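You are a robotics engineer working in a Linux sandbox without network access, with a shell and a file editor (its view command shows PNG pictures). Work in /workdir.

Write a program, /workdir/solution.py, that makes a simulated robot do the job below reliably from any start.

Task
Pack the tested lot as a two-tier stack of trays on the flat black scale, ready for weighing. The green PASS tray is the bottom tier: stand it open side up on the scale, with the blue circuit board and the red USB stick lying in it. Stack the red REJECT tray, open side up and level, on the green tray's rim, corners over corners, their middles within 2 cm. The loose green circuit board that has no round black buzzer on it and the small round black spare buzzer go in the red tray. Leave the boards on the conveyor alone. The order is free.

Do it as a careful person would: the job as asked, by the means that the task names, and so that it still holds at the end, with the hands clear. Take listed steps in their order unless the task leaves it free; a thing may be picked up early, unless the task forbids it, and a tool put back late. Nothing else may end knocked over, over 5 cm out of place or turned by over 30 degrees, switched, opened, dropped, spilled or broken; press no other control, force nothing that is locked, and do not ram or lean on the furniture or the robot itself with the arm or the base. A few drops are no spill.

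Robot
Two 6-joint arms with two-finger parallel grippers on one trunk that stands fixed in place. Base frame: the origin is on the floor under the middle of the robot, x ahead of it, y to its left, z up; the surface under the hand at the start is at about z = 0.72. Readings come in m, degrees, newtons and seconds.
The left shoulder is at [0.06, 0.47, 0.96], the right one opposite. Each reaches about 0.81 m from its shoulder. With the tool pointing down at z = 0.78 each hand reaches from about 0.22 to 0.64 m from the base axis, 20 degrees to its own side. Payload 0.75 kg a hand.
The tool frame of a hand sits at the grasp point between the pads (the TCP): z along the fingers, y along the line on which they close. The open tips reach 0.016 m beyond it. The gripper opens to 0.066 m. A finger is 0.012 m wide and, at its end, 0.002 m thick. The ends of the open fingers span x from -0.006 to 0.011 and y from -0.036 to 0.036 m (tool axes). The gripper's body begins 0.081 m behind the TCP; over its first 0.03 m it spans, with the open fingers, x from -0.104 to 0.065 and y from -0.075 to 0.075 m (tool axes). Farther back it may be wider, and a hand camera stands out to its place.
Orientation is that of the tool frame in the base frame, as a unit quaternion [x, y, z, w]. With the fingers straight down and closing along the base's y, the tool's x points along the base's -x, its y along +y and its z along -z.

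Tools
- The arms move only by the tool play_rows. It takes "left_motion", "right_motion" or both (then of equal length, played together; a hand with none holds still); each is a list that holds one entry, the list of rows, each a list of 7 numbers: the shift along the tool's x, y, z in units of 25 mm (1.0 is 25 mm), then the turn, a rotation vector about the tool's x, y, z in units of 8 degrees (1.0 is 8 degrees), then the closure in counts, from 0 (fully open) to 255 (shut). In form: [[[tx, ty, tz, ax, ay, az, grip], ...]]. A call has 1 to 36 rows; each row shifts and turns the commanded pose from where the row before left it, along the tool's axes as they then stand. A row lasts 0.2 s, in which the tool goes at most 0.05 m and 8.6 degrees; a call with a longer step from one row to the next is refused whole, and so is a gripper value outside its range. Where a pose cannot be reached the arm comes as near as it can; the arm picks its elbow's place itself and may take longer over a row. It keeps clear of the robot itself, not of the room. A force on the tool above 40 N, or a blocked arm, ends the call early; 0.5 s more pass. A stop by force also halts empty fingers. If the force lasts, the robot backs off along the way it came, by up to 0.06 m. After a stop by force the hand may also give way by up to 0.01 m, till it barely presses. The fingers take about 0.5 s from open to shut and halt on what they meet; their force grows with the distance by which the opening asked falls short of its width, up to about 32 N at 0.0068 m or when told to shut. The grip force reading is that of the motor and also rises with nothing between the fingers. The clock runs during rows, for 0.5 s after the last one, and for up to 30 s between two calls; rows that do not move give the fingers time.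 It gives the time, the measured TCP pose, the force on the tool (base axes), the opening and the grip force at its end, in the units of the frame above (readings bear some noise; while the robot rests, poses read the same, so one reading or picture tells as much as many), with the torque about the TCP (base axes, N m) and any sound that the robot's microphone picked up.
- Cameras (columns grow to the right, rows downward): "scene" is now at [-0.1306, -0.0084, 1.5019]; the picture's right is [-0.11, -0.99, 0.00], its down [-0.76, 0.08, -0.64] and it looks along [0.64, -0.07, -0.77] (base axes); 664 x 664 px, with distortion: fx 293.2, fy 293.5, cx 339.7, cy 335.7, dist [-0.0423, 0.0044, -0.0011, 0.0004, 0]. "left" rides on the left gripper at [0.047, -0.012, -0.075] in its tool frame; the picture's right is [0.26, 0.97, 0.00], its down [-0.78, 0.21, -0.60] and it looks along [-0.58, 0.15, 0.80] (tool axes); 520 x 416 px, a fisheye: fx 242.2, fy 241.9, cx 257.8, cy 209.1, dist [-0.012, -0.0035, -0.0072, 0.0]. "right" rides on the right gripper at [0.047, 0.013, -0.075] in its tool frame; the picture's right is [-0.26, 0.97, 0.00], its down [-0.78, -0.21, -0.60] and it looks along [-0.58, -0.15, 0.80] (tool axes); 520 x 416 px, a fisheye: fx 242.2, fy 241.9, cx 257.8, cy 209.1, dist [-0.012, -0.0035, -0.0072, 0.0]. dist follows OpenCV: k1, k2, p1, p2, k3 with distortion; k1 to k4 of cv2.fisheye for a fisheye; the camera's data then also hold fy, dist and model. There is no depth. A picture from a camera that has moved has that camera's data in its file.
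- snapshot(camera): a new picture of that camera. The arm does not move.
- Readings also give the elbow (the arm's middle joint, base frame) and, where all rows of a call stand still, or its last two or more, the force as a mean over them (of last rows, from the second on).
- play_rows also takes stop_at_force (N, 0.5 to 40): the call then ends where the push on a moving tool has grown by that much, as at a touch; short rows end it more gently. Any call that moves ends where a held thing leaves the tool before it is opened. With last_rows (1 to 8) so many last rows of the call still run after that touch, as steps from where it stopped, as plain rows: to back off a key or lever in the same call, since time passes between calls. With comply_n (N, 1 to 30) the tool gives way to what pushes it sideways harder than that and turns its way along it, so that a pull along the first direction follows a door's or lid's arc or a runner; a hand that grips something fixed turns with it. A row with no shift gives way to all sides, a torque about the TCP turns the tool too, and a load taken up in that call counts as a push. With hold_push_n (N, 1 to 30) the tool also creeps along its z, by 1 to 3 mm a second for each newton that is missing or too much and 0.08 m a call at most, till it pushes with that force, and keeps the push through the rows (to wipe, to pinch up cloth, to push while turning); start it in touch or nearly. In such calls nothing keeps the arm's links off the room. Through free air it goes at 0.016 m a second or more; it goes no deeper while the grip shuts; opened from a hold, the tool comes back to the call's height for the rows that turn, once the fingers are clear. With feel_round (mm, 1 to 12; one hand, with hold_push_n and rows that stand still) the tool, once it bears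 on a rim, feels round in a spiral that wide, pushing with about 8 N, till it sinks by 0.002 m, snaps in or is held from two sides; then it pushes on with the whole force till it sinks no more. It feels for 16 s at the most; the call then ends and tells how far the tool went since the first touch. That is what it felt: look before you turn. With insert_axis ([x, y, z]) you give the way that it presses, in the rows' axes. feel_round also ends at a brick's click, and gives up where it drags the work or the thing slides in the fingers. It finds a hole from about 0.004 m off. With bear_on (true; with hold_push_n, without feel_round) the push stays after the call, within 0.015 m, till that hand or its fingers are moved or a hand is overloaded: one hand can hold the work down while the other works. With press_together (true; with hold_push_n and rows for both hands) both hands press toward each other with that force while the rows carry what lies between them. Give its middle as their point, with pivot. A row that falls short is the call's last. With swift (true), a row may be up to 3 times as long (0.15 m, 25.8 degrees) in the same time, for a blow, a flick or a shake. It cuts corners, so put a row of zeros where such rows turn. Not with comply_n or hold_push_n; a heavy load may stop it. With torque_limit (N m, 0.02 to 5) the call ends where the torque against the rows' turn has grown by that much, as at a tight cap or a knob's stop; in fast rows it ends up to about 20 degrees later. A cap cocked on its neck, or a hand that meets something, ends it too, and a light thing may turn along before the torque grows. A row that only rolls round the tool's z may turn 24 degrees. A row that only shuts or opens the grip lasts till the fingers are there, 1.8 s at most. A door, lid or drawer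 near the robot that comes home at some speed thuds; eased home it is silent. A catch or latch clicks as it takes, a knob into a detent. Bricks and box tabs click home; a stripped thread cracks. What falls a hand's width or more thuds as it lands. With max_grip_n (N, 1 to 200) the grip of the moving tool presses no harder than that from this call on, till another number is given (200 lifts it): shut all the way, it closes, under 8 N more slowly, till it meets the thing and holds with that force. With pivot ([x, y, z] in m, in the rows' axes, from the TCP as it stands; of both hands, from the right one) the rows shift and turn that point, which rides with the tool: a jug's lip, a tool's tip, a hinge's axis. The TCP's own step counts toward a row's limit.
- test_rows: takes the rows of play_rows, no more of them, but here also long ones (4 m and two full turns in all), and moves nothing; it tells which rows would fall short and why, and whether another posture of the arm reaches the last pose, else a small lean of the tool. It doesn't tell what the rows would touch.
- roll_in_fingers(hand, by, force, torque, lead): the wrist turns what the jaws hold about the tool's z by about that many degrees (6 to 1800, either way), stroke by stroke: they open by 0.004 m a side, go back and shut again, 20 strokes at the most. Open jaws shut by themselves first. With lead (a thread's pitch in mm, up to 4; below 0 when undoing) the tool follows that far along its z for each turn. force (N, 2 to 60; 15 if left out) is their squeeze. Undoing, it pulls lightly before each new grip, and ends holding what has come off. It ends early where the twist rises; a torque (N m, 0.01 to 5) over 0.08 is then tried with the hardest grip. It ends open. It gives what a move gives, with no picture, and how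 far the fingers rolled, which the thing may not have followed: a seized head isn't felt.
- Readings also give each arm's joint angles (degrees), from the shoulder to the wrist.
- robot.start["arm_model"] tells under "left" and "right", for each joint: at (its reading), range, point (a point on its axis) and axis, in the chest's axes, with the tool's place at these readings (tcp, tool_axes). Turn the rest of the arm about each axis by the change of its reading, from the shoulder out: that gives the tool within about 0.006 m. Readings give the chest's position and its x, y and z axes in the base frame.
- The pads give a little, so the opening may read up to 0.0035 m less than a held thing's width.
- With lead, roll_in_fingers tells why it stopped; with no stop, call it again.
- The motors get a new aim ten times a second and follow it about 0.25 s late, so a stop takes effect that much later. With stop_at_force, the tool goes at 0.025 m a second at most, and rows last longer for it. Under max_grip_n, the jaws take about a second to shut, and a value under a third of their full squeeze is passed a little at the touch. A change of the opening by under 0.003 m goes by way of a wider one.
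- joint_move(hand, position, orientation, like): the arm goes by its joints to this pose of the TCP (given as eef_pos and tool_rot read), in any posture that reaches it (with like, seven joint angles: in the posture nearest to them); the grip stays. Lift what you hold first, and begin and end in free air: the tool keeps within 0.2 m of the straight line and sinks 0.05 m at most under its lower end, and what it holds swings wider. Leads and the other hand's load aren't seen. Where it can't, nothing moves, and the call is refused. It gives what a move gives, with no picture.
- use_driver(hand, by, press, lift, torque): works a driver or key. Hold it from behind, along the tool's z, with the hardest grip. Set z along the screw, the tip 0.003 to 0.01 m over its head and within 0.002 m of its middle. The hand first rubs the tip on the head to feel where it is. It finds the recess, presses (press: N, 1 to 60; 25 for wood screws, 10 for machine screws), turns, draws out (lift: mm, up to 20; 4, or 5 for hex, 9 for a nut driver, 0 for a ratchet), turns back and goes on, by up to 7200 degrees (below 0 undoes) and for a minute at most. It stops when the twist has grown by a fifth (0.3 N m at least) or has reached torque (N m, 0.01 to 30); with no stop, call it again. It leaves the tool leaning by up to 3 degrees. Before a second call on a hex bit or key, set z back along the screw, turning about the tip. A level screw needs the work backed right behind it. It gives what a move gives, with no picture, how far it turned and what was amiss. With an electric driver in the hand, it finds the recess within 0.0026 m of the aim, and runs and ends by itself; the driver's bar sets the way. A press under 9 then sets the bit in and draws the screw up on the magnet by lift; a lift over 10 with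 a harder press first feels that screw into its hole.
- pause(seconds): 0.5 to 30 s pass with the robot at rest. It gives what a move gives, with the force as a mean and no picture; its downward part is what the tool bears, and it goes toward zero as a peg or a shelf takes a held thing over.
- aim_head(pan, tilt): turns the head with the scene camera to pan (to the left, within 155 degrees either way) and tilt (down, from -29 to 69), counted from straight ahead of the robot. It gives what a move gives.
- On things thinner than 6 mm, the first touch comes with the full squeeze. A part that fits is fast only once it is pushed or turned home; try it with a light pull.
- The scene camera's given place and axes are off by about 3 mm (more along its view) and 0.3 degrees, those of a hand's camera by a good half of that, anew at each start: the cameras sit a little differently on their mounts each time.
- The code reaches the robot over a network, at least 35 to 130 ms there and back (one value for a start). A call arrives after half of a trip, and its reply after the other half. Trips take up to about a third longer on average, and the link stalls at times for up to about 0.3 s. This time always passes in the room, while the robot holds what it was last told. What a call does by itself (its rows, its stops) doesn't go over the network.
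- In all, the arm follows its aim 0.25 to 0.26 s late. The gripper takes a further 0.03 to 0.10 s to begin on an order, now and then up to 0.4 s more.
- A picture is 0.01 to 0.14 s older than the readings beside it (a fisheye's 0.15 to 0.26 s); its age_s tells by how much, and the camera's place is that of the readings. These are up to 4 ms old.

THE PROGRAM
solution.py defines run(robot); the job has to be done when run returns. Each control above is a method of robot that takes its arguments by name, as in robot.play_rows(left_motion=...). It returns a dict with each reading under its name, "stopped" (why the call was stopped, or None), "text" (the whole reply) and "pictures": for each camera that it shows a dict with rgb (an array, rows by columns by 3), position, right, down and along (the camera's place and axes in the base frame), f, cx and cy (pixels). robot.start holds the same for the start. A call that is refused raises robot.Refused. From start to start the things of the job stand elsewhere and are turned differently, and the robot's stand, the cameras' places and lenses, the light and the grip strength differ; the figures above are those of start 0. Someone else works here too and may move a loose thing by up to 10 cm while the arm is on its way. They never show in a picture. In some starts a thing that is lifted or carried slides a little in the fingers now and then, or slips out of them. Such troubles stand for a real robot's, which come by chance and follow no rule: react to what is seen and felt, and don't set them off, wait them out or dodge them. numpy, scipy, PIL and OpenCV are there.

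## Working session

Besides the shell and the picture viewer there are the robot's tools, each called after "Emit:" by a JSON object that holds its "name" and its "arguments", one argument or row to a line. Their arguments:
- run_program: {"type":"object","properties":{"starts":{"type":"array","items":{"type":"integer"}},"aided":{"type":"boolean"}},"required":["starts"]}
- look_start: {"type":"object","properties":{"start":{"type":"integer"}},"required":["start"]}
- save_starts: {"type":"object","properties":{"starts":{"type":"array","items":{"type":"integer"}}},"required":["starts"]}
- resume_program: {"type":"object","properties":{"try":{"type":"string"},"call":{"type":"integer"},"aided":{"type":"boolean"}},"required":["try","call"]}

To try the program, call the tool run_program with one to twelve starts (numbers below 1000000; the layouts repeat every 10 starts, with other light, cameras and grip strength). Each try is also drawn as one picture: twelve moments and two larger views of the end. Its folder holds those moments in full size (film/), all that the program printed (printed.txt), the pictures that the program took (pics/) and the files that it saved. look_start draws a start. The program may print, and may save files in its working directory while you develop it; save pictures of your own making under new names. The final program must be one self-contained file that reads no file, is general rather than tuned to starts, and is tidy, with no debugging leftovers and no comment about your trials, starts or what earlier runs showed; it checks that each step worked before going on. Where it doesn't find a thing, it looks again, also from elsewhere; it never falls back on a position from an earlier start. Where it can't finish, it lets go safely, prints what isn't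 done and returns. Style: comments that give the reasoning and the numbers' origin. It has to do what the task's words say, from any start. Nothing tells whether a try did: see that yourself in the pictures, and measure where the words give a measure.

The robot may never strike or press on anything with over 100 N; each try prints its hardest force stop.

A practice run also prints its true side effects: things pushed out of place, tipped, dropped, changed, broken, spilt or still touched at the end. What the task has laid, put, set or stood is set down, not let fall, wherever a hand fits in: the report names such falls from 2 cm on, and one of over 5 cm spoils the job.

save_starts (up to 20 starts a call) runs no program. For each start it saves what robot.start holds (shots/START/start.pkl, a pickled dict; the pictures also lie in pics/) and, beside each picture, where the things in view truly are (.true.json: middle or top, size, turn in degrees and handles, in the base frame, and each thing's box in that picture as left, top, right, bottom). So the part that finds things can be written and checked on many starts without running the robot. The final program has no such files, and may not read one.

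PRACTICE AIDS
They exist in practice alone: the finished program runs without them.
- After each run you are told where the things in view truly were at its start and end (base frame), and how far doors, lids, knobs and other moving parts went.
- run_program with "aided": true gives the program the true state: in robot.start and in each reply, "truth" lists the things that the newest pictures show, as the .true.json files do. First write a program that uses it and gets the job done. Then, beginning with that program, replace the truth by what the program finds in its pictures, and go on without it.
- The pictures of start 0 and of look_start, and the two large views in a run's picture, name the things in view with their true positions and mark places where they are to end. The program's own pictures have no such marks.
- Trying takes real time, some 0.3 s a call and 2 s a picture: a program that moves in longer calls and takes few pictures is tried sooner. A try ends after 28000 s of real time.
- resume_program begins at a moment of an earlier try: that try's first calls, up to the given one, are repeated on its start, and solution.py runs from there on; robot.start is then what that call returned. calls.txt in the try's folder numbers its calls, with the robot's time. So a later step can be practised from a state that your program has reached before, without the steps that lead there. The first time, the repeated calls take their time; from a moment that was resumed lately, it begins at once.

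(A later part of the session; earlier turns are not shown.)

```bash
cd /workdir; cat src/p1_geometry.py src/p2_things.py
```

```text
"""Packs the tested lot as a two-tier stack of trays on the scale.

The stack is built from the bottom up: green tray onto the scale, USB stick and blue board into
it, red tray onto its rim, buzzer and green board into that. So the trays are carried empty, and
the scale, in the middle of the bench, is a place that either arm reaches. Only a part that lies
on the scale, or that the stack would hide, is packed beforehand.

The scene camera tells where things stand, and all places are counted in its frame. The hands lie
millimetres and degrees from where their motors say, so before each grip the hand's camera looks
into a tray: a large, level outline at a known place, which gives the hand's true pose. Heights
are found by touch. The trays have 3 mm walls and no lip, so the free hand's camera watches the
rims while the red tray is set down.

The bench is surveyed anew after every step, and whatever is not in its place is done again. That
also covers a thing that someone has moved or that has slipped out of the fingers.

Numbers marked "given" are from the robot's description or the task. The sizes of the things and
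fixtures, their colours and the joints' lag are measured on this equipment. Lengths are in metres
and angles in radians; poses are 4 x 4 matrices.
"""

import collections
import contextlib
import copy
import itertools

import cv2
import numpy as np
from scipy import fft
from scipy.spatial import ConvexHull
from scipy.spatial.transform import Rotation

MM = 0.001
DEG = np.pi / 180


class Trouble(Exception):
    """A step did not work. The job frees the hands, looks at the bench again and goes on."""


# ---------------------------------------------------------------- geometry

def pose(p=(0, 0, 0), R=None):
    T = np.eye(4)
    T[:3, 3] = p
    if R is not None:
        T[:3, :3] = R
    return T


def turn(x=0.0, y=0.0, z=0.0):
    """Rotation matrix of a rotation vector."""
    return cv2.Rodrigues(np.array([x, y, z], float))[0]


def flat(x, y, z, yaw=0.0):
    """A level pose."""
    return pose((x, y, z), turn(z=yaw))


def raised(T, dz):
    return pose((0, 0, dz)) @ T


def inv(T):
    return pose(-T[:3, :3].T @ T[:3, 3], T[:3, :3].T)


def apply(T, points):
    return np.asarray(points, float) @ T[:3, :3].T + T[:3, 3]


def minus(A, B):
    """Shift and turn (six numbers, base axes) that take pose B to pose A."""
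    return np.r_[A[:3, 3] - B[:3, 3], Rotation.from_matrix(A[:3, :3] @ B[:3, :3].T).as_rotvec()]


def plus(T, d):
    """The inverse of minus: T, shifted and turned by d."""
    return pose(T[:3, 3] + d[:3], turn(*d[3:]) @ T[:3, :3])


def yaw_of(T):
    return np.arctan2(T[1, 0], T[0, 0])


def tilt_of(T):
    return np.arccos(np.clip(T[2, 2], -1, 1))


def levelled(T, z=None):
    """T without its tilt, and at the height z if that is given."""
    return flat(T[0, 3], T[1, 3], T[2, 3] if z is None else z, yaw_of(T))


def wrap(angle, period=2 * np.pi):
    return (angle + period / 2) % period - period / 2


def apart(A, B):
    """The distance between two poses, seen from above."""
    return np.linalg.norm(A[:2, 3] - B[:2, 3])


def between(some, others):
    """The least gap between two sets of balls (x, y, z, radius)."""
    return (np.linalg.norm(some[:, None, :3] - others[:, :3], axis=-1) - some[:, None, 3] - others[:, 3]).min()


def orthonormal(M):
    """The rotation nearest to M; axes are reported with few digits."""
    u, _, vt = np.linalg.svd(np.asarray(M, float))
    return u @ vt


def box(low, high):
    """The eight corners of a box, from low to high."""
    return np.array(list(itertools.product(*zip(low, high))), float)


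class Solid:
    """A convex body, to ask what it hides from a camera."""

    def __init__(self, corners, margin=0.0):
        self.corners = corners
        planes = np.unique(ConvexHull(corners).equations.round(6), axis=0)
        self.normals, self.offsets = planes[:, :3], planes[:, 3] - margin

    def hides(self, eye, points):
        """A line of sight is cut if it is behind all faces at once before it gets to its point."""
        start = self.normals @ eye + self.offsets
        rate = self.normals @ (points - eye).T
        t = -start[:, None] / np.where(np.abs(rate) < 1e-9, 1e-9, rate)
        enter = np.where(rate < 0, t, 0).max(0)
        leave = np.where(rate >= 0, t, 1).min(0)
        return enter < np.minimum(leave, 1)


# ---------------------------------------------------------------- things

TABLE = 0.72        # the bench's top (given)
WALL = 3 * MM       # a tray's walls and floor
FULL_GAP = 66 * MM  # the open gripper (given)
FULL_SQUEEZE = 200  # newtons; this value lifts any limit on the grip (given)
# With the fingers straight down an arm ends short of the scale. Each step of lean gains 24 mm,
# as the wrist lies 0.2 m behind the fingers.
LEANS = np.array([0, 7, -7, 14, -14, 21, -21, 28, -28, 35, -35, 42]) * DEG


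def down(yaw=0.0, lean=0.0, roll=0.0):
    """Tool axes with the fingers down. The tool's x (the camera's side) points to yaw; a positive
    lean tips the hand over to that side, a positive roll to the right of it."""
    return turn(z=yaw) @ turn(x=roll) @ turn(y=lean) @ np.diag([1.0, -1.0, -1.0])


def pinch(point, yaw, lean, roll=0.0):
    """The hand's pose when the lowest corner of its finger tips is level with point. The tips lie
    16 mm beyond the TCP and are 12 mm wide (given); their middle is at x = 3 mm (see FINGER_TIP)."""
    tips = pose(np.add(point, (0, 0, 6 * MM * abs(np.sin(lean)))), down(yaw, lean, roll))
    return tips @ pose((-3 * MM, 0, -16 * MM))


class Thing:
    """A thing of the job. Its frame: middle of the underside, x along its length, z up.

    A shape is its length, width and height in mm, and the two heights at which its near and far
    edges show. Its seat is its pose on its holder (the scale or a tray), or in the base frame if
    it has none; so what is packed goes along with its tray. A thing is astray from when it has
    left the fingers unplanned till it is known to lie well again. If it slipped out of them, it
    also counts as fallen till a hand has set it down.

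    What can be carried also has grips (hand poses in its frame), openings (gaps to come down with,
    the preferred one first), a squeeze, and a thickness (the gaps that can be read while it is held).
    """

    corner = 2 * MM  # the rounded part of a corner, left out of the outline
    pitch = 2 * MM   # between the points of the outline
    cell = 1.5 * MM  # grid of the search, a small part of the thing's width
    ring = 4 * MM    # width of the ring round it, in which its colour should not show
    band = np.inf    # how far in from the outline its colour should show
    slack = 3 * MM   # how far an edge may lie from where the search put it; less than to the next edge
    fussy = 0.5      # how much an uneven ring counts against a place
    bare = 0.4       # the share of the ring that has to be in view for a full score
    faint = 0.15     # the least score that counts as seen; a clear view scores 0.5 to 1
    least = 0.45     # the least share of the visible outline that has to lie on edges
    parts = ()       # raised parts of another colour
    sag = 0.0        # how much lower than a light part it may hang in the fingers
    squeeze = FULL_SQUEEZE

    def __init__(self, name, colour, *shapes):
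        self.name, self.colour, self.shapes = name, colour, shapes
        self.holder, self.seat, self.astray, self.fallen = None, None, False, False
        self.take_shape(shapes[0])

    def take_shape(self, shape):
        self.shape = shape
        self.size, self.outline_z = np.array(shape[:3]) * MM, np.array(shape[3:]) * MM
        self.corners = box(self.size * [-.5, -.5, 0], self.size * [.5, .5, 1])
        self.rim = self.edge()

    @property
    def pose(self):
        """Where it is in the base frame; None if that is not known."""
        if self.holder is None:
            return self.seat
        return None if self.holder.pose is None else self.holder.pose @ self.seat

    @property
    def aslant(self):
        """Whether it may lean on others; the small things are too short to bridge anything."""
        return self.astray and self.size[0] > 60 * MM

    def put(self, T, holder=None):
        self.holder, self.seat = holder, T if holder is None else inv(holder.pose) @ T

    def lose(self, T=None):
        """Note that it lies somewhere near its last pose, or near T, perhaps on a slant."""
        self.put(self.pose if T is None else T)
        self.astray = True

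    def turned_like(self, T, like):
        """An outline does not tell the ends apart: T or T turned end for end, whichever is nearer to like."""
        return T if like is None or T[:3, 0] @ like[:3, 0] >= 0 else T @ flat(0, 0, 0, np.pi)

    def trust(self, fit):
        """What a patch of its colour is worth, by the share of the outline that lies on edges."""
        return fit.share ** 1.5

    def blocks(self):
        """Boxes (low and high corner) that a hand must keep out of."""
        return [(self.corners[0], self.corners[-1])]

    def covers(self, point, margin=0.0):
        return (np.abs(apply(inv(self.pose), point)[:2]) < self.size[:2] / 2 + margin).all()

    def edge(self):
        """Points round its underside, with their outward normals."""
        half = self.size[:2] / 2
        points, normals = [], []
        for axis, sign in itertools.product((0, 1), (-1, 1)):
            n, t = np.eye(3)[axis] * sign, np.eye(3)[1 - axis]
            span = half[1 - axis] - self.corner
            for s in np.linspace(-span, span, int(2 * span / self.pitch) + 2):
                points.append(n * half[axis] + t * s)
                normals.append(n)
        return np.array(points), np.array(normals)

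    def outline(self, eye):
        """Points on the silhouette seen from eye: the foot of the sides that face it, the top of the others."""
        points, normals = self.rim[0].copy(), self.rim[1]
        points[:, 2] = np.where(((eye - points) * normals).sum(1) > 0, *self.outline_z)
        return points, normals

    def stencil(self, yaw, eye, cell, ring):
        """Masks of the silhouette and of a ring round it, as seen on the plane at half its height.
        The blurred strip along the outline belongs to neither."""
        n = int((np.linalg.norm(self.size) * 0.7 + 2 * ring) / cell)

        def drawn(points):
            rays = points @ turn(z=yaw).T - eye
            on_plane = eye[:2] + rays[:, :2] * (self.outline_z.mean() - eye[2]) / rays[:, 2:]
            hull = cv2.convexHull(np.int32(np.round((on_plane[:, ::-1] / cell + n) * 16)))
            return cv2.fillConvexPoly(np.zeros((2 * n + 1, 2 * n + 1), np.uint8), hull, 1, shift=4)

        inside = drawn(np.vstack([self.rim[0] + (0, 0, z) for z in self.outline_z]))
        distance = cv2.distanceTransform(1 - inside, cv2.DIST_L2, 5) * cell
        around = (distance > ring / 2) & (distance < ring * 1.5)
        depth = (cv2.distanceTransform(inside, cv2.DIST_L2, 5) - 0.5) * cell
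        inside &= (depth > ring / 6) & (depth < self.band)
        for part in self.parts:
            inside &= 1 - drawn(part.corners)
        return np.float32(inside), np.float32(around)


class Front(Thing):
    """The conveyor's blue front, a landmark. More blue stands behind it, so its ring is uneven."""

    cell, fussy, faint = 4 * MM, 0.0, 0.3


class Scale(Thing):
    """Only its border counts, since a tray may cover the rest. Shadows and fixtures are dark
    too, so its outline weighs more than its colour."""

    corner, pitch = 22 * MM, 6 * MM
    cell, ring = 4 * MM, 8 * MM
    slack, band = 12 * MM, 17 * MM
    faint = 0.05

    def trust(self, fit):
        """It is read from the robot's side. A sheen can hide its near end, so that the rest looks
        like a scale that stands crosswise; only a clear view is believed in that."""
        return fit.share ** 3 * (1 if abs(wrap(yaw_of(fit.pose), np.pi)) < 45 * DEG else 0.2)


class Tray(Thing):
    """Too wide for the gripper, so it is pinched by a wall."""

    corner, pitch = 7 * MM, 5 * MM
    cell, ring = 3 * MM, 8 * MM
    slack, band = 15 * MM, 20 * MM
    # The opening leaves 15 mm either side of the wall. The pads give, so a wall reads about 2 mm.
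    openings, thickness = (34 * MM,), (0.5 * MM, 6 * MM)
    sag = 14 * MM  # it draws the arm down, and tips by degrees about the wall that is held

    def blocks(self):
        low, high = self.corners[0], self.corners[-1]
        return [wall for axis in np.eye(3, dtype=bool)[:2] for wall in
                ((low, np.where(axis, low + WALL, high)), (np.where(axis, high - WALL, low), high))]

    def grips(self):
        """At the middle of a wall, where the weight does not twist it in the pads, with 22 mm of
        wall between them and the tips 10 mm over the floor."""
        for side in range(4):
            out = side * np.pi / 2
            middle = turn(z=out)[:, 0] * (self.size[side % 2] - WALL) / 2 + (0, 0, 13 * MM)
            for camera, lean in itertools.product((-1, 1), LEANS):
                yield pinch(middle, out + camera * np.pi / 2, lean)


class Board(Thing):
    """Its top is 5 mm high and carries two connector rows, 6 mm wide, 25 mm either side of its
    middle. Its whole width leaves the open fingers only 2 mm a side, so it is pinched by a row,
    unless it lies on its face."""

    corner, pitch = 2 * MM, 3 * MM
    cell, ring = 2 * MM, 4 * MM
    slack, faint = 4 * MM, 0.08
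    parts = [Solid(box((-38 * MM, s * 22 * MM, 5 * MM), (38 * MM, s * 28 * MM, 12 * MM))) for s in (-1, 1)]
    overturned = False

    @property
    def openings(self):
        return (FULL_GAP,) if self.overturned else (24 * MM,)

    @property
    def thickness(self):
        return (50 * MM, 63 * MM) if self.overturned else (2.5 * MM, 10 * MM)

    def grips(self):
        """Within 10 mm of a row's middle, as other parts stand near its ends; a hand that leans for
        reach takes its own side of that. The 3 degrees of roll let the inner finger land on the
        board first, so that the outer one closes over the board's edge and not against it."""
        for row, yaw, lean in itertools.product((-1, 1), (0, np.pi), LEANS):
            along = np.cos(yaw) * np.clip(lean / (15 * DEG), -1, 1) * 10 * MM
            if self.overturned:
                yield pinch((0, row * 1 * MM, 0), yaw, lean)
            else:
                yield pinch((along, row * 25 * MM, 5 * MM), yaw, lean, row * np.cos(yaw) * 3 * DEG)

    def note_side(self, view):
        """On the underside the board's own colour shows where the black connectors would."""
        rows = apply(self.pose, np.array([(x, y, 11) for x in np.linspace(-34, 34, 30) for y in (-25, 25)]) * MM)
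        seen = view.shows(rows)
        tint = view.sample(view.map(self.colour), view.project(rows)[None])[0]
        self.overturned = seen.sum() > 10 and np.median(tint[seen]) > 15


class Stick(Thing):
    """Its frame is that of its red body, which is gripped across its width."""

    openings, thickness = (36 * MM, 28 * MM), (6 * MM, 21 * MM)

    def blocks(self):
        """The bare plug stands out by up to 14 mm, at either end for all the outline tells."""
        return [(self.corners[0] - (14 * MM, 0, 0), self.corners[-1] + (14 * MM, 0, 0))]

    def grips(self):
        """A rolled hand gets in beside a wall; it is raised by what its lower finger sinks. Beyond
        17 degrees its upper finger would pass over the stick's 9 mm."""
        for yaw, lean, roll in itertools.product((0, np.pi), LEANS, np.array([0, 12, -12, 17, -17]) * DEG):
            yield pinch((0, 0, 14 * MM * abs(roll)), yaw, lean, roll)


class Buzzer(Thing):
    """A dark dot of a few pixels, like any screw or hole; what sets it apart is the bare bench all round."""

    cell, ring = 1 * MM, 4 * MM
    fussy, bare, faint, least = 2.0, 0.8, 0.12, 0.52
    openings, thickness = (30 * MM, 22 * MM), (7 * MM, 15 * MM)
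    squeeze = 6  # newtons, ample for its few grams; a hard squeeze could shoot so round a thing out of the pads

    def grips(self):
        """Leaning tips are set back, so that the pads' middles cross it at half its height."""
        for yaw, lean in itertools.product(np.arange(0, 360, 30) * DEG, LEANS):
            yield pinch(turn(z=yaw)[:, 0] * -3 * MM * np.sin(lean), yaw, lean)

    def trust(self, fit):
        return 0.5 + 0.5 * fit.share

    def turned_like(self, T, like):
        return T if like is None else pose(T[:3, 3], like[:3, :3])

    def edge(self):
        angles = np.arange(0, 360, 15) * DEG
        normals = np.column_stack([np.cos(angles), np.sin(angles), 0 * angles])
        return normals * self.size[0] / 2, normals
```

```bash
cd /workdir; cat src/p4_arm.py src/p6_plan.py
```

```text
# ---------------------------------------------------------------- arms

JOINTS = [0, 1, 3, 4, 5, 6]  # of the seven readings, the third belongs to no joint


class Chain:
    """An arm's kinematics, from robot.start["arm_model"]. Its joints are, in this order: waist,
    shoulder, elbow, forearm roll, wrist bend and wrist roll."""

    def __init__(self, model, chest):
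        self.zero = np.array(model["at"])[JOINTS] * DEG
        # Some degrees inside the ranges, fewest at the shoulder, whose range ends the reach on the bench.
        # The robot cannot follow its rows near the folded elbow and the straight wrist either.
        margin = np.array([5, 2.5, 5, 5, 5, 5])
        self.low, self.high = (np.array(model["range"])[JOINTS].T + [margin, -margin]) * DEG
        self.high[2], self.low[4] = 161 * DEG, 10 * DEG
        self.points = apply(chest, np.array(model["point"])[JOINTS])
        axes = np.array(model["axis"])[JOINTS] @ chest[:3, :3].T
        self.axes = axes / np.linalg.norm(axes, axis=1, keepdims=True)
        self.tool = chest @ pose(model["tcp"], orthonormal(np.transpose(model["tool_axes"])))
        self.shoulder = self.points[1]
        self.wrist = apply(inv(self.tool), self.points[4])

    def forward(self, q):
        """Tool pose, Jacobian and a point on each joint's axis."""
        R, p, axes, points = np.eye(3), np.zeros(3), np.empty((6, 3)), np.empty((6, 3))
        for i, angle in enumerate(q - self.zero):
            axes[i], points[i] = R @ self.axes[i], R @ self.points[i] + p
            R = R @ turn(*self.axes[i] * angle)
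            p = points[i] - R @ self.points[i]
        T = pose(p, R) @ self.tool
        return T, np.vstack([np.cross(axes, T[:3, 3] - points).T, axes.T]), points

    def solve(self, goal, q):
        """Newton's method from q, in steps short enough to keep its posture. Also tells whether it got there."""
        for _ in range(30):
            T, J, _ = self.forward(q)
            e = minus(goal, T)
            if np.abs(e).max() < 2e-5:
                return q, True
            step = np.linalg.solve(J.T @ J + 1e-6 * np.eye(6), J.T @ e)
            q = q + step * min(1, 0.4 / np.abs(step).max())
        return q, False

    def arm_vector(self, T):
        """From the shoulder to the wrist, with the tool at T."""
        return apply(T, self.wrist) - self.shoulder

    def angles(self, T, near=None):
        """Joint angles for a pose (elbow up, wrist bent down), or None where it is out of reach."""
        v = self.arm_vector(T)
        if np.linalg.norm(v) > 0.603:  # upper arm and forearm make 0.606 m
            return None
        q = near
        if near is None:
            q = np.r_[np.arctan2(v[1], v[0]) * self.axes[0, 2], np.array([20, 95, 0, 65, 0]) * DEG]
            seed, J, _ = self.forward(q)
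            q[5] = minus(T, seed)[3:] @ J[3:, 5]
        q, solved = self.solve(T, q)
        if near is None:
            q[5] = wrap(q[5])
        return q if solved and (q > self.low).all() and (q < self.high).all() else None

    def follow(self, path, q):
        """Joint angles along a path, going on from q; None if a part of it is out of reach."""
        angles = []
        for T in path:
            q = self.angles(T, q)
            if q is None:
                return None
            angles.append(q)
        return angles

    def strain(self, T, q):
        """How near a pose lies to the ends of the arm's reach; 1 is worth avoiding. The length
        weighs most: beyond 0.59 m the joints' friction alone can read as the 40 N that end a call."""
        _, shoulder, elbow, _, bend, roll = q / DEG
        over = [(np.linalg.norm(self.arm_vector(T)) - 0.570) / 0.008,
                (shoulder - 62) / 2, (elbow - 145) / 6, (30 - bend) / 8, (abs(roll) - 140) / 10]
        return np.sum(np.maximum(over, 0) ** 2)


def eased(length):
    """Fractions of a way that is length steps long. They start and end gently, and as the middle
    ones are 1.3 times the mean, there are that many more of them."""
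    n = int(np.ceil(1.3 * length + 1e-9))
    s = np.arange(1, n + 1) / n
    return s - 0.3 * np.sin(2 * np.pi * s) / (2 * np.pi)


def line(A, B, step, long_way=False):
    """Poses from A to B. The turn about the vertical is kept apart from the rest, so that what
    is held level stays level. A turn counts as the way that a point 0.22 m off, like the wrist, goes."""
    D = B[:3, :3] @ A[:3, :3].T
    yaw = np.arctan2(D[1, 0] - D[0, 1], D[0, 0] + D[1, 1])
    rest = Rotation.from_matrix(turn(z=-yaw) @ D).as_rotvec()
    if long_way:
        yaw -= np.copysign(2 * np.pi, yaw)
    shift = B[:3, 3] - A[:3, 3]
    length = max(np.linalg.norm(shift), np.hypot(yaw, np.linalg.norm(rest)) * 0.22) / step
    return [pose(A[:3, 3] + shift * k, turn(z=yaw * k) @ turn(*rest * k) @ A[:3, :3]) for k in eased(length)]


def hand_balls(gap):
    """Balls (x, y, z, radius in the tool frame) that fill the fingers, the body (given), the
    camera (given) and, last, the two that fill the wrist."""
    half = gap / 2 / MM
    finger = [(x, half + r, z, r) for z, r, xs in [(14, 2, (-1, 8)), (5, 3, (-3, 9)), (-5, 4.5, (-4, 10)),
                                                   (-16, 6.5, (-6, 10)), (-30, 10, (-8, 10)), (-50, 15, (-12, 12))]
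              for x in xs]
    body = [(x, y, -96, 15) for x in np.linspace(-89, 50, 7) for y in np.linspace(-60, 60, 6)]
    rest = [(47, 0, -80, 22), (0, 0, -150, 45), (0, 0, -200, 45)]
    return np.array(finger + [(x, -y, z, r) for x, y, z, r in finger] + body + rest) * MM


class Arm:
    """One arm with its gripper and camera. It has three poses: the one last commanded, the one
    read from the motors, which lags behind that, and the hand's true one. Goals are true poses."""

    def __init__(self, robot, side):
        start = robot.start
        self.robot, self.side = robot, side
        chest = pose(start["chest position"], np.transpose(start["chest axes"]))
        self.chain = Chain(start["arm_model"][side], chest)
        self.note(start)
        # The camera's place on the gripper is given, in mm. Its pictures report it with an offset of
        # up to 2.5 mm, which stays the same in the base frame however the hand turns (measured).
        self.lens, self.gain = start["pictures"][side], white_balance(start["pictures"][side])
        camera, rides = View(self.lens).place, (47, 12.5 if side == "right" else -12.5, -75)
        self.given_mount = pose(np.array(rides) * MM, self.read[:3, :3].T @ camera[:3, :3])
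        self.bias = (camera - self.read @ self.given_mount)[:3, 3]
        self.mount = pose(camera_offset(View(self.lens, self.gain, self.given_mount), self.gap)) @ self.given_mount
        self.command, self.grip = None, 0
        # The way each joint last went, and what its lag is beyond the model, for either way.
        self.way, self.trim = np.ones(6), np.zeros((2, 6))
        # The true pose against the one that is read.
        self.shift, self.twist = np.zeros(3), np.eye(3)

    def note(self, reply):
        """Take over the readings. The angles are solved for the pose, which is read more finely."""
        side = self.side
        self.read = pose(reply[side + "_eef_pos"], Rotation.from_quat(reply[side + "_tool_rot"]).as_matrix())
        self.joints = [float(angle) for angle in reply[side + "_joint angles"]]
        self.q = self.chain.solve(self.read, np.array(self.joints)[JOINTS] * DEG)[0]
        self.gap = reply[side + "_finger_gap"]

    @property
    def hand(self):
        """Where the hand truly is, as far as its camera has told."""
        return pose(self.read[:3, 3] + self.shift, self.twist @ self.read[:3, :3])

    def as_read(self, T):
        """What the motors read when the hand is truly at T."""
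        return pose(T[:3, 3] - self.shift, self.twist.T @ T[:3, :3])

    def correct(self, seen, known):
        """Take the hand to be where it must be for a thing seen at one pose to stand at the other."""
        hand = known @ inv(seen) @ self.hand
        self.shift, self.twist = hand[:3, 3] - self.read[:3, 3], hand[:3, :3] @ self.read[:3, :3].T

    def angles(self, T):
        return self.chain.angles(self.as_read(T))

    def within_reach(self, T):
        """T, drawn in towards the shoulder till the arm is no longer than 0.585 m (see Chain.strain)."""
        v = self.chain.arm_vector(self.as_read(T))
        share = np.sqrt(max(0.585 ** 2 - v[2] ** 2, 0)) / np.linalg.norm(v[:2])
        return pose(v * (1, 1, 0) * min(share - 1, 0)) @ T

    def balls(self, T, q, gap):
        """The hand and, last, four balls for the forearm, in the base frame."""
        local = hand_balls(gap)
        elbow, wrist = self.chain.forward(q)[2][[2, 4]]
        forearm = [np.r_[wrist + (elbow - wrist) * k, 35 * MM] for k in (0.2, 0.4, 0.6, 0.8)]
        return np.vstack([np.column_stack([apply(T, local[:, :3]), local[:, 3]]), forearm])

    def view(self):
        """A new picture. The camera's place in it is a fresher reading than the last move's."""
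        picture = self.robot.snapshot(camera=self.side)["pictures"][self.side]
        view = View(picture, self.gain)
        self.read = pose(-self.bias) @ view.place @ inv(self.given_mount)
        self.q = self.chain.solve(self.read, self.q)[0]
        view.place = self.hand @ self.mount
        view.blockers = [(self.hand, solid) for solid in finger_solids(self.gap, 3 * MM)]
        return view

    def lag(self, q, way):
        """How far the joints come to rest from their command: the arm's weight draws them down
        and friction holds them back. At the shoulder both grow with the reach (degrees, measured)."""
        reach = np.linalg.norm(self.chain.arm_vector(self.chain.forward(q)[0])[:2])
        weight = np.array([0, 4.0 * reach - 0.46, 0.28, 0, 0.1, 0])
        friction = np.array([0.15, 1.85 * reach + 0.35, 0.28, 0.2, 0.1, 0.15])
        return (weight - way * friction) * DEG + ((1 + way) * self.trim[0] + (1 - way) * self.trim[1]) / 2

    def resync(self):
        """Rows go on from the commanded pose, which is not known at first or after a stop.
        joint_move sets it outright; 20 mm up is more than the arm sags, so the hand does not sink."""
        goal = raised(self.read, 20 * MM)
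        try:
            self.note(self.robot.joint_move(hand=self.side, position=goal[:3, 3].tolist(), like=self.joints,
                                            orientation=Rotation.from_matrix(goal[:3, :3]).as_quat().tolist()))
        except self.robot.Refused:
            goal = self.chain.forward(self.q - self.lag(self.q, self.way))[0]
        self.command = goal

    def play(self, commands, still=0, **options):
        """Command these poses, then stand for some rows. A row counts in 25 mm and 8 degrees, and
        may be 50 mm and 8.6 degrees long; a call takes 36 of them (given)."""
        if self.command is None:
            self.resync()
        rows = []
        for T in commands:
            local = inv(self.command) @ T
            rv = Rotation.from_matrix(local[:3, :3]).as_rotvec()
            n = int(np.ceil(max(np.linalg.norm(local[:3, 3]) / 0.048, np.linalg.norm(rv) / (8.3 * DEG), 1e-6)))
            for i in range(n):
                rows.append([*turn(*rv * -i / n) @ local[:3, 3] / n / 0.025, *rv / n / (8 * DEG), self.grip])
            self.command = T
        rows += [[0] * 6 + [self.grip]] * still
        for i in range(0, len(rows), 36):
            options[self.side + "_motion"] = [np.array(rows[i:i + 36], float).tolist()]
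            try:
                reply = self.robot.play_rows(**options)
            except self.robot.Refused as refusal:
                self.command = None
                raise Trouble("a move was refused: %s" % refusal)
            self.note(reply)
            if reply["stopped"]:
                self.command = None
                raise Trouble("a move was %s" % reply["stopped"])

    def run(self, angles, free=True):
        """Go through these joint angles, each commanded ahead by its lag, and come to rest."""
        commands, before = [], self.q
        for q in angles:
            self.way = np.where(np.abs(q - before) > 0.02 * DEG, np.sign(q - before), self.way)
            if not free:
                # Near a touch the shoulder counts as going down: a change of its way moves the command by 2 cm.
                self.way[1] = 1
            commands.append(self.chain.forward(q - self.lag(q, self.way))[0])
            before = q
        self.play(commands, still=2)
        if free:
            # In free air what is left over is lag, and trims the next command; that of the other
            # way a little too, as a load adds to both. More than any lag means that the arm is caught.
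            if np.abs(self.q - angles[-1]).max() > 4 * DEG:
                self.command = None
                raise Trouble("the %s arm did not get where it was sent" % self.side)
            self.trim += np.outer([1, 1], self.q - angles[-1]) * np.where([self.way > 0, self.way < 0], 1, 0.3)
            self.trim = np.clip(self.trim, -1.2 * DEG, 1.2 * DEG)

    def trace(self, path, free=True):
        angles = self.chain.follow([self.as_read(T) for T in path], self.q)
        if angles is None:
            raise Trouble("the %s arm cannot reach far enough" % self.side)
        self.run(angles, free)

    def move(self, goal, step=20 * MM, free=True):
        """Go straight to goal. A step takes 0.2 s (given), so 20 mm is 0.1 m a second."""
        self.trace(line(self.hand, goal, step), free)

    def swing(self, goal):
        """Go to goal by the joints, which cannot leave the arm's reach on the way. The steps are
        two thirds of what a row allows, since the way bends."""
        q = self.angles(goal)
        if q is None:
            raise Trouble("the %s arm cannot reach far enough" % self.side)
        length = max(np.linalg.norm(goal[:3, 3] - self.hand[:3, 3]) / (33 * MM), np.abs(q - self.q).max() / (6 * DEG))
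        self.run([self.q + (q - self.q) * k for k in eased(length)])

    def touch_down(self, goal, start, step=2.5 * MM, beyond=True):
        """Lower the hand to start over goal, and on in steps till it is held up, or is at goal
        and may not go beyond. Tells how far over goal it ends.

        The force reading is mostly friction, so the touch is told by the height: two steps bring
        the hand down by less than one. At about 1 N a millimetre the soft arm then presses with a
        few newtons, and a command in the middle of the shoulder's friction takes those off. A joint
        may stick as long, and fingers that stop 5 mm early miss a flat part, so they take a third step."""
        self.move(raised(goal, start), 12 * MM)
        height, over = min(start, self.hand[2, 3] - goal[2, 3]), []
        while height > -35 * MM:  # the goal may be wrong by as much as a tray is high
            height -= step
            self.move(raised(goal, height), free=False)
            over.append(self.hand[2, 3] - goal[2, 3])
            n = 3 if self.grip < 255 and over[-1] > 5 * MM else 2
            if (len(over) > n and over[-1 - n] - over[-1] < 0.4 * n * step) or (not beyond and over[-1] < 1 * MM):
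                pressing = self.command
                self.play([self.chain.forward(self.q - self.lag(self.q, np.array([0, -0.15, 0, 0, 0, 0])))[0]], still=1)
                if self.grip < 255 and self.hand[2, 3] - goal[2, 3] > over[-1] + 1.5 * MM:
                    self.play([pressing], still=2)  # that has lifted the open fingers off what they are to grip
                return over[-1]
        raise Trouble("the %s hand met nothing where it should" % self.side)

    def set_gap(self, gap, squeeze=FULL_SQUEEZE):
        """Open the fingers, or with 0 shut them with at most that squeeze."""
        self.grip = int(np.clip(255 * (1 - gap / FULL_GAP), 0, 255))
        self.play([], still=2, max_grip_n=squeeze)


# ---------------------------------------------------------------- planning
# Costs are squares of a shortfall over its scale, so that about 1 means "worth avoiding".

LOOK_HEIGHT = 90 * MM  # from this far over its grip a part shows whole between the open fingers


class Room:
    """The fixtures, the rear ones with their shift, and some things as boxes to keep clear of;
    solid counts a tray's inside too."""

    def __init__(self, shift, things, solid=False):
        boxes = [(np.eye(4), *fixture) for fixture in NEAR] + [(inv(shift), *fixture) for fixture in REAR]
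        for thing in things:
            boxes += [(inv(thing.pose), *b) for b in (Thing.blocks(thing) if solid else thing.blocks())]
        self.back, self.low, self.high = (np.array(column) for column in zip(*boxes))

    def clearance(self, balls):
        """The least gap between the balls and the boxes; below 0 where they overlap."""
        local = np.einsum("bij,pj->pbi", self.back[:, :3, :3], balls[:, :3]) + self.back[:, :3, 3]
        out = np.maximum(self.low - local, local - self.high)
        distance = np.linalg.norm(np.maximum(out, 0), axis=-1) + np.minimum(out.max(-1), 0)
        return (distance.min(1) - balls[:, 3]).min()


class Plan:
    """Which arm takes a thing, by which grip (the hand in the thing's frame), and to which spot."""

    def __init__(self, arm, thing, grip, opening, home, spot):
        self.arm, self.thing, self.grip, self.opening, self.home, self.spot = arm, thing, grip, opening, home, spot

    @property
    def target(self):
        return self.home.pose @ self.spot

    @property
    def held(self):
        """Where the thing is while the hand holds it."""
        return self.arm.hand @ inv(self.grip)


def awkwardness(arm, T, gap, room, lift):
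    """The cost of having the hand at T and at lift over it, and the joint angles at T.
    These are None where it cannot be done."""
    q, over = arm.angles(T), raised(T, lift)
    high = None if q is None else arm.chain.angles(arm.as_read(over), q)
    if high is None:
        return np.inf, None
    balls = arm.balls(T, q, gap)
    fingers, body = balls[balls[:, 3] <= 10 * MM], balls[balls[:, 3] > 10 * MM]
    clear = min(room.clearance(balls), room.clearance(arm.balls(over, high, FULL_GAP)),
                (body[:, 2] - body[:, 3]).min() - TABLE - 10 * MM)
    # The balls stand out from the body by about 10 mm, and from the fingers by 2 mm.
    if clear < -10 * MM or room.clearance(fingers) < -2 * MM:
        return np.inf, None
    strain = max(arm.chain.strain(arm.as_read(T), q), arm.chain.strain(arm.as_read(over), high))
    return strain + (max(15 * MM - clear, 0) / (5 * MM)) ** 2, q


def make_plan(bench, arms, thing, failed=()):
    """The arm, the grip and the spot that keep farthest from limits and obstacles at both ends;
    None if there are none. Upright grips come first, and grips unlike those that have failed."""
    home, room, picks, plans = bench.homes[thing], bench.room(thing), [], []
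    for arm, grip, opening in itertools.product(arms, thing.grips(), thing.openings):
        cost, q = awkwardness(arm, thing.pose @ grip, opening, room, LOOK_HEIGHT)
        if q is not None:
            lean, roll = np.arccos(-grip[2, 2]), abs(grip[2, 1])
            cost += (lean / (14 * DEG)) ** 2 + (roll / (6 * DEG)) ** 2 + (thing.openings[0] - opening) / (2 * MM)
            cost += 3 * sum(old is not None and old.arm is arm and old.thing is thing and
                            np.linalg.norm(minus(old.grip, grip)[3:]) < 40 * DEG for old in failed)
            picks.append((cost, arm, grip, opening, q))

    for cost, arm, grip, opening, q in sorted(picks, key=lambda pick: pick[0]):
        if len(plans) > 5 and cost > sorted(p[0] for p in plans)[5]:
            break  # the far end only adds to a cost, so no later grip gets among the best six
        for spot in bench.spots(thing):
            final = home.pose @ spot @ grip
            # There the fingers are a little open, and come from over a tray's rim.
            extra, end = awkwardness(arm, final, thing.thickness[1] + 4 * MM, room, 70 * MM)
            if thing is bench.red:
                # Held by the wall on its own side, 78 mm out, it leaves the other hand room to watch.
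                extra += (78 * MM - (final - home.pose)[1, 3] * np.sign(arm.chain.shoulder[1])) / (15 * MM)
            if end is not None:
                winding = 0.4 * abs(end[5] - q[5]) + 0.1 * abs(q[5])
                plans.append((cost + extra + winding, Plan(arm, thing, grip, opening, home, spot), q))

    ranked = sorted(plans, key=lambda p: p[0])
    return next((plan for _, plan, q in ranked if way(bench, plan, thing.pose, plan.target, q)), None)


def way(bench, plan, start, end, q):
    """Hand poses that carry a thing from start to over end; None if the arm cannot follow them.
    It keeps 20 mm from what lies between, twice what a held part's height may be wrong by (measured),
    and goes no higher, so that a slip is only a short fall."""
    arm, thing, grip = plan.arm, plan.thing, plan.grip
    room = Room(bench.rear, bench.others(thing), solid=True)
    under = np.column_stack([thing.rim[0] - (0, 0, thing.sag), np.zeros(len(thing.rim[0]))])
    shape = np.vstack([under, [np.r_[apply(grip, b[:3]), b[3]] for b in hand_balls(thing.thickness[1])[:-2]]])
    for long_way in (False, True):  # the wrist's range may only allow the turn the other way round
        path = [levelled(start, TABLE)] + line(levelled(start, TABLE), levelled(end, TABLE), 22 * MM, long_way)
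        lifts = np.full(len(path), 38 * MM)  # the least clears any part; 0.12 m clears the stack
        for i, T in enumerate(path):
            while lifts[i] < 0.12:
                clear = room.clearance(np.column_stack([apply(raised(T, lifts[i]), shape[:, :3]), shape[:, 3]]))
                if clear > 19 * MM:
                    break
                lifts[i] = min(lifts[i] + 20 * MM - clear, 0.12)
        lifts[0] = max(lifts[0], start[2, 3] - TABLE)
        # The arm trails by a row (given), so a height is kept a step before and after, and then ramps off.
        steps = np.arange(len(path))
        lifts = (lifts - 18 * MM * np.maximum(np.abs(steps - steps[:, None]) - 1, 0)).max(1)
        path = [raised(T, lift) @ grip for T, lift in zip(path, lifts)]
        path = line(start @ grip, path[0], 12 * MM) + path[1:]
        if arm.chain.follow([arm.as_read(T) for T in path], q) is not None:
            return path
    return None


def vantage(bench, arm, eyes, aim, targets, like=None, beside=None):
    """A hand pose with the camera at one of eyes, best the first, that shows most of the targets.
    The hand stays turned much as in the pose like, and clear of the balls beside."""
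    room, best = Room(bench.rear, bench.others(), solid=True), (np.inf, None)
    # The fingers fill the lower part of the picture, so the camera nods to put aim above its middle.
    for eye, spin, nod in itertools.product(eyes, np.arange(0, 360, 20) * DEG, np.array([10, 20, 30]) * DEG):
        along = (aim - eye) / np.linalg.norm(aim - eye)
        right = np.cross(along, (np.cos(spin), np.sin(spin), 0))
        right /= np.linalg.norm(right)
        camera = pose(eye, np.column_stack([right, np.cross(along, right), along]) @ turn(x=-nod))
        T = camera @ inv(arm.mount)
        q = arm.angles(T)
        if q is None:
            continue
        view, balls = View(arm.lens, place=camera), arm.balls(T, q, FULL_GAP)
        view.blockers = [(T, solid) for solid in finger_solids(FULL_GAP, 5 * MM)]
        # The hand may not be corrected yet, which takes 30 mm off its room.
        clear = min(room.clearance(balls) - 30 * MM, np.inf if beside is None else between(balls, beside))
        cost = (30 * (1 - view.shows(targets).mean()) + np.linalg.norm(eye - eyes[0]) / (10 * MM)
                + arm.chain.strain(arm.as_read(T), q) + 0.3 * abs(q[5]) + (max(40 * MM - clear, 0) / (10 * MM)) ** 2)
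        if like is not None:
            cost += np.linalg.norm(minus(T, like)[3:]) / (30 * DEG)
        if clear > 0 and cost < best[0]:
            best = cost, T
    if best[1] is None:
        raise Trouble("the %s hand cannot get a view" % arm.side)
    return best[1]
```

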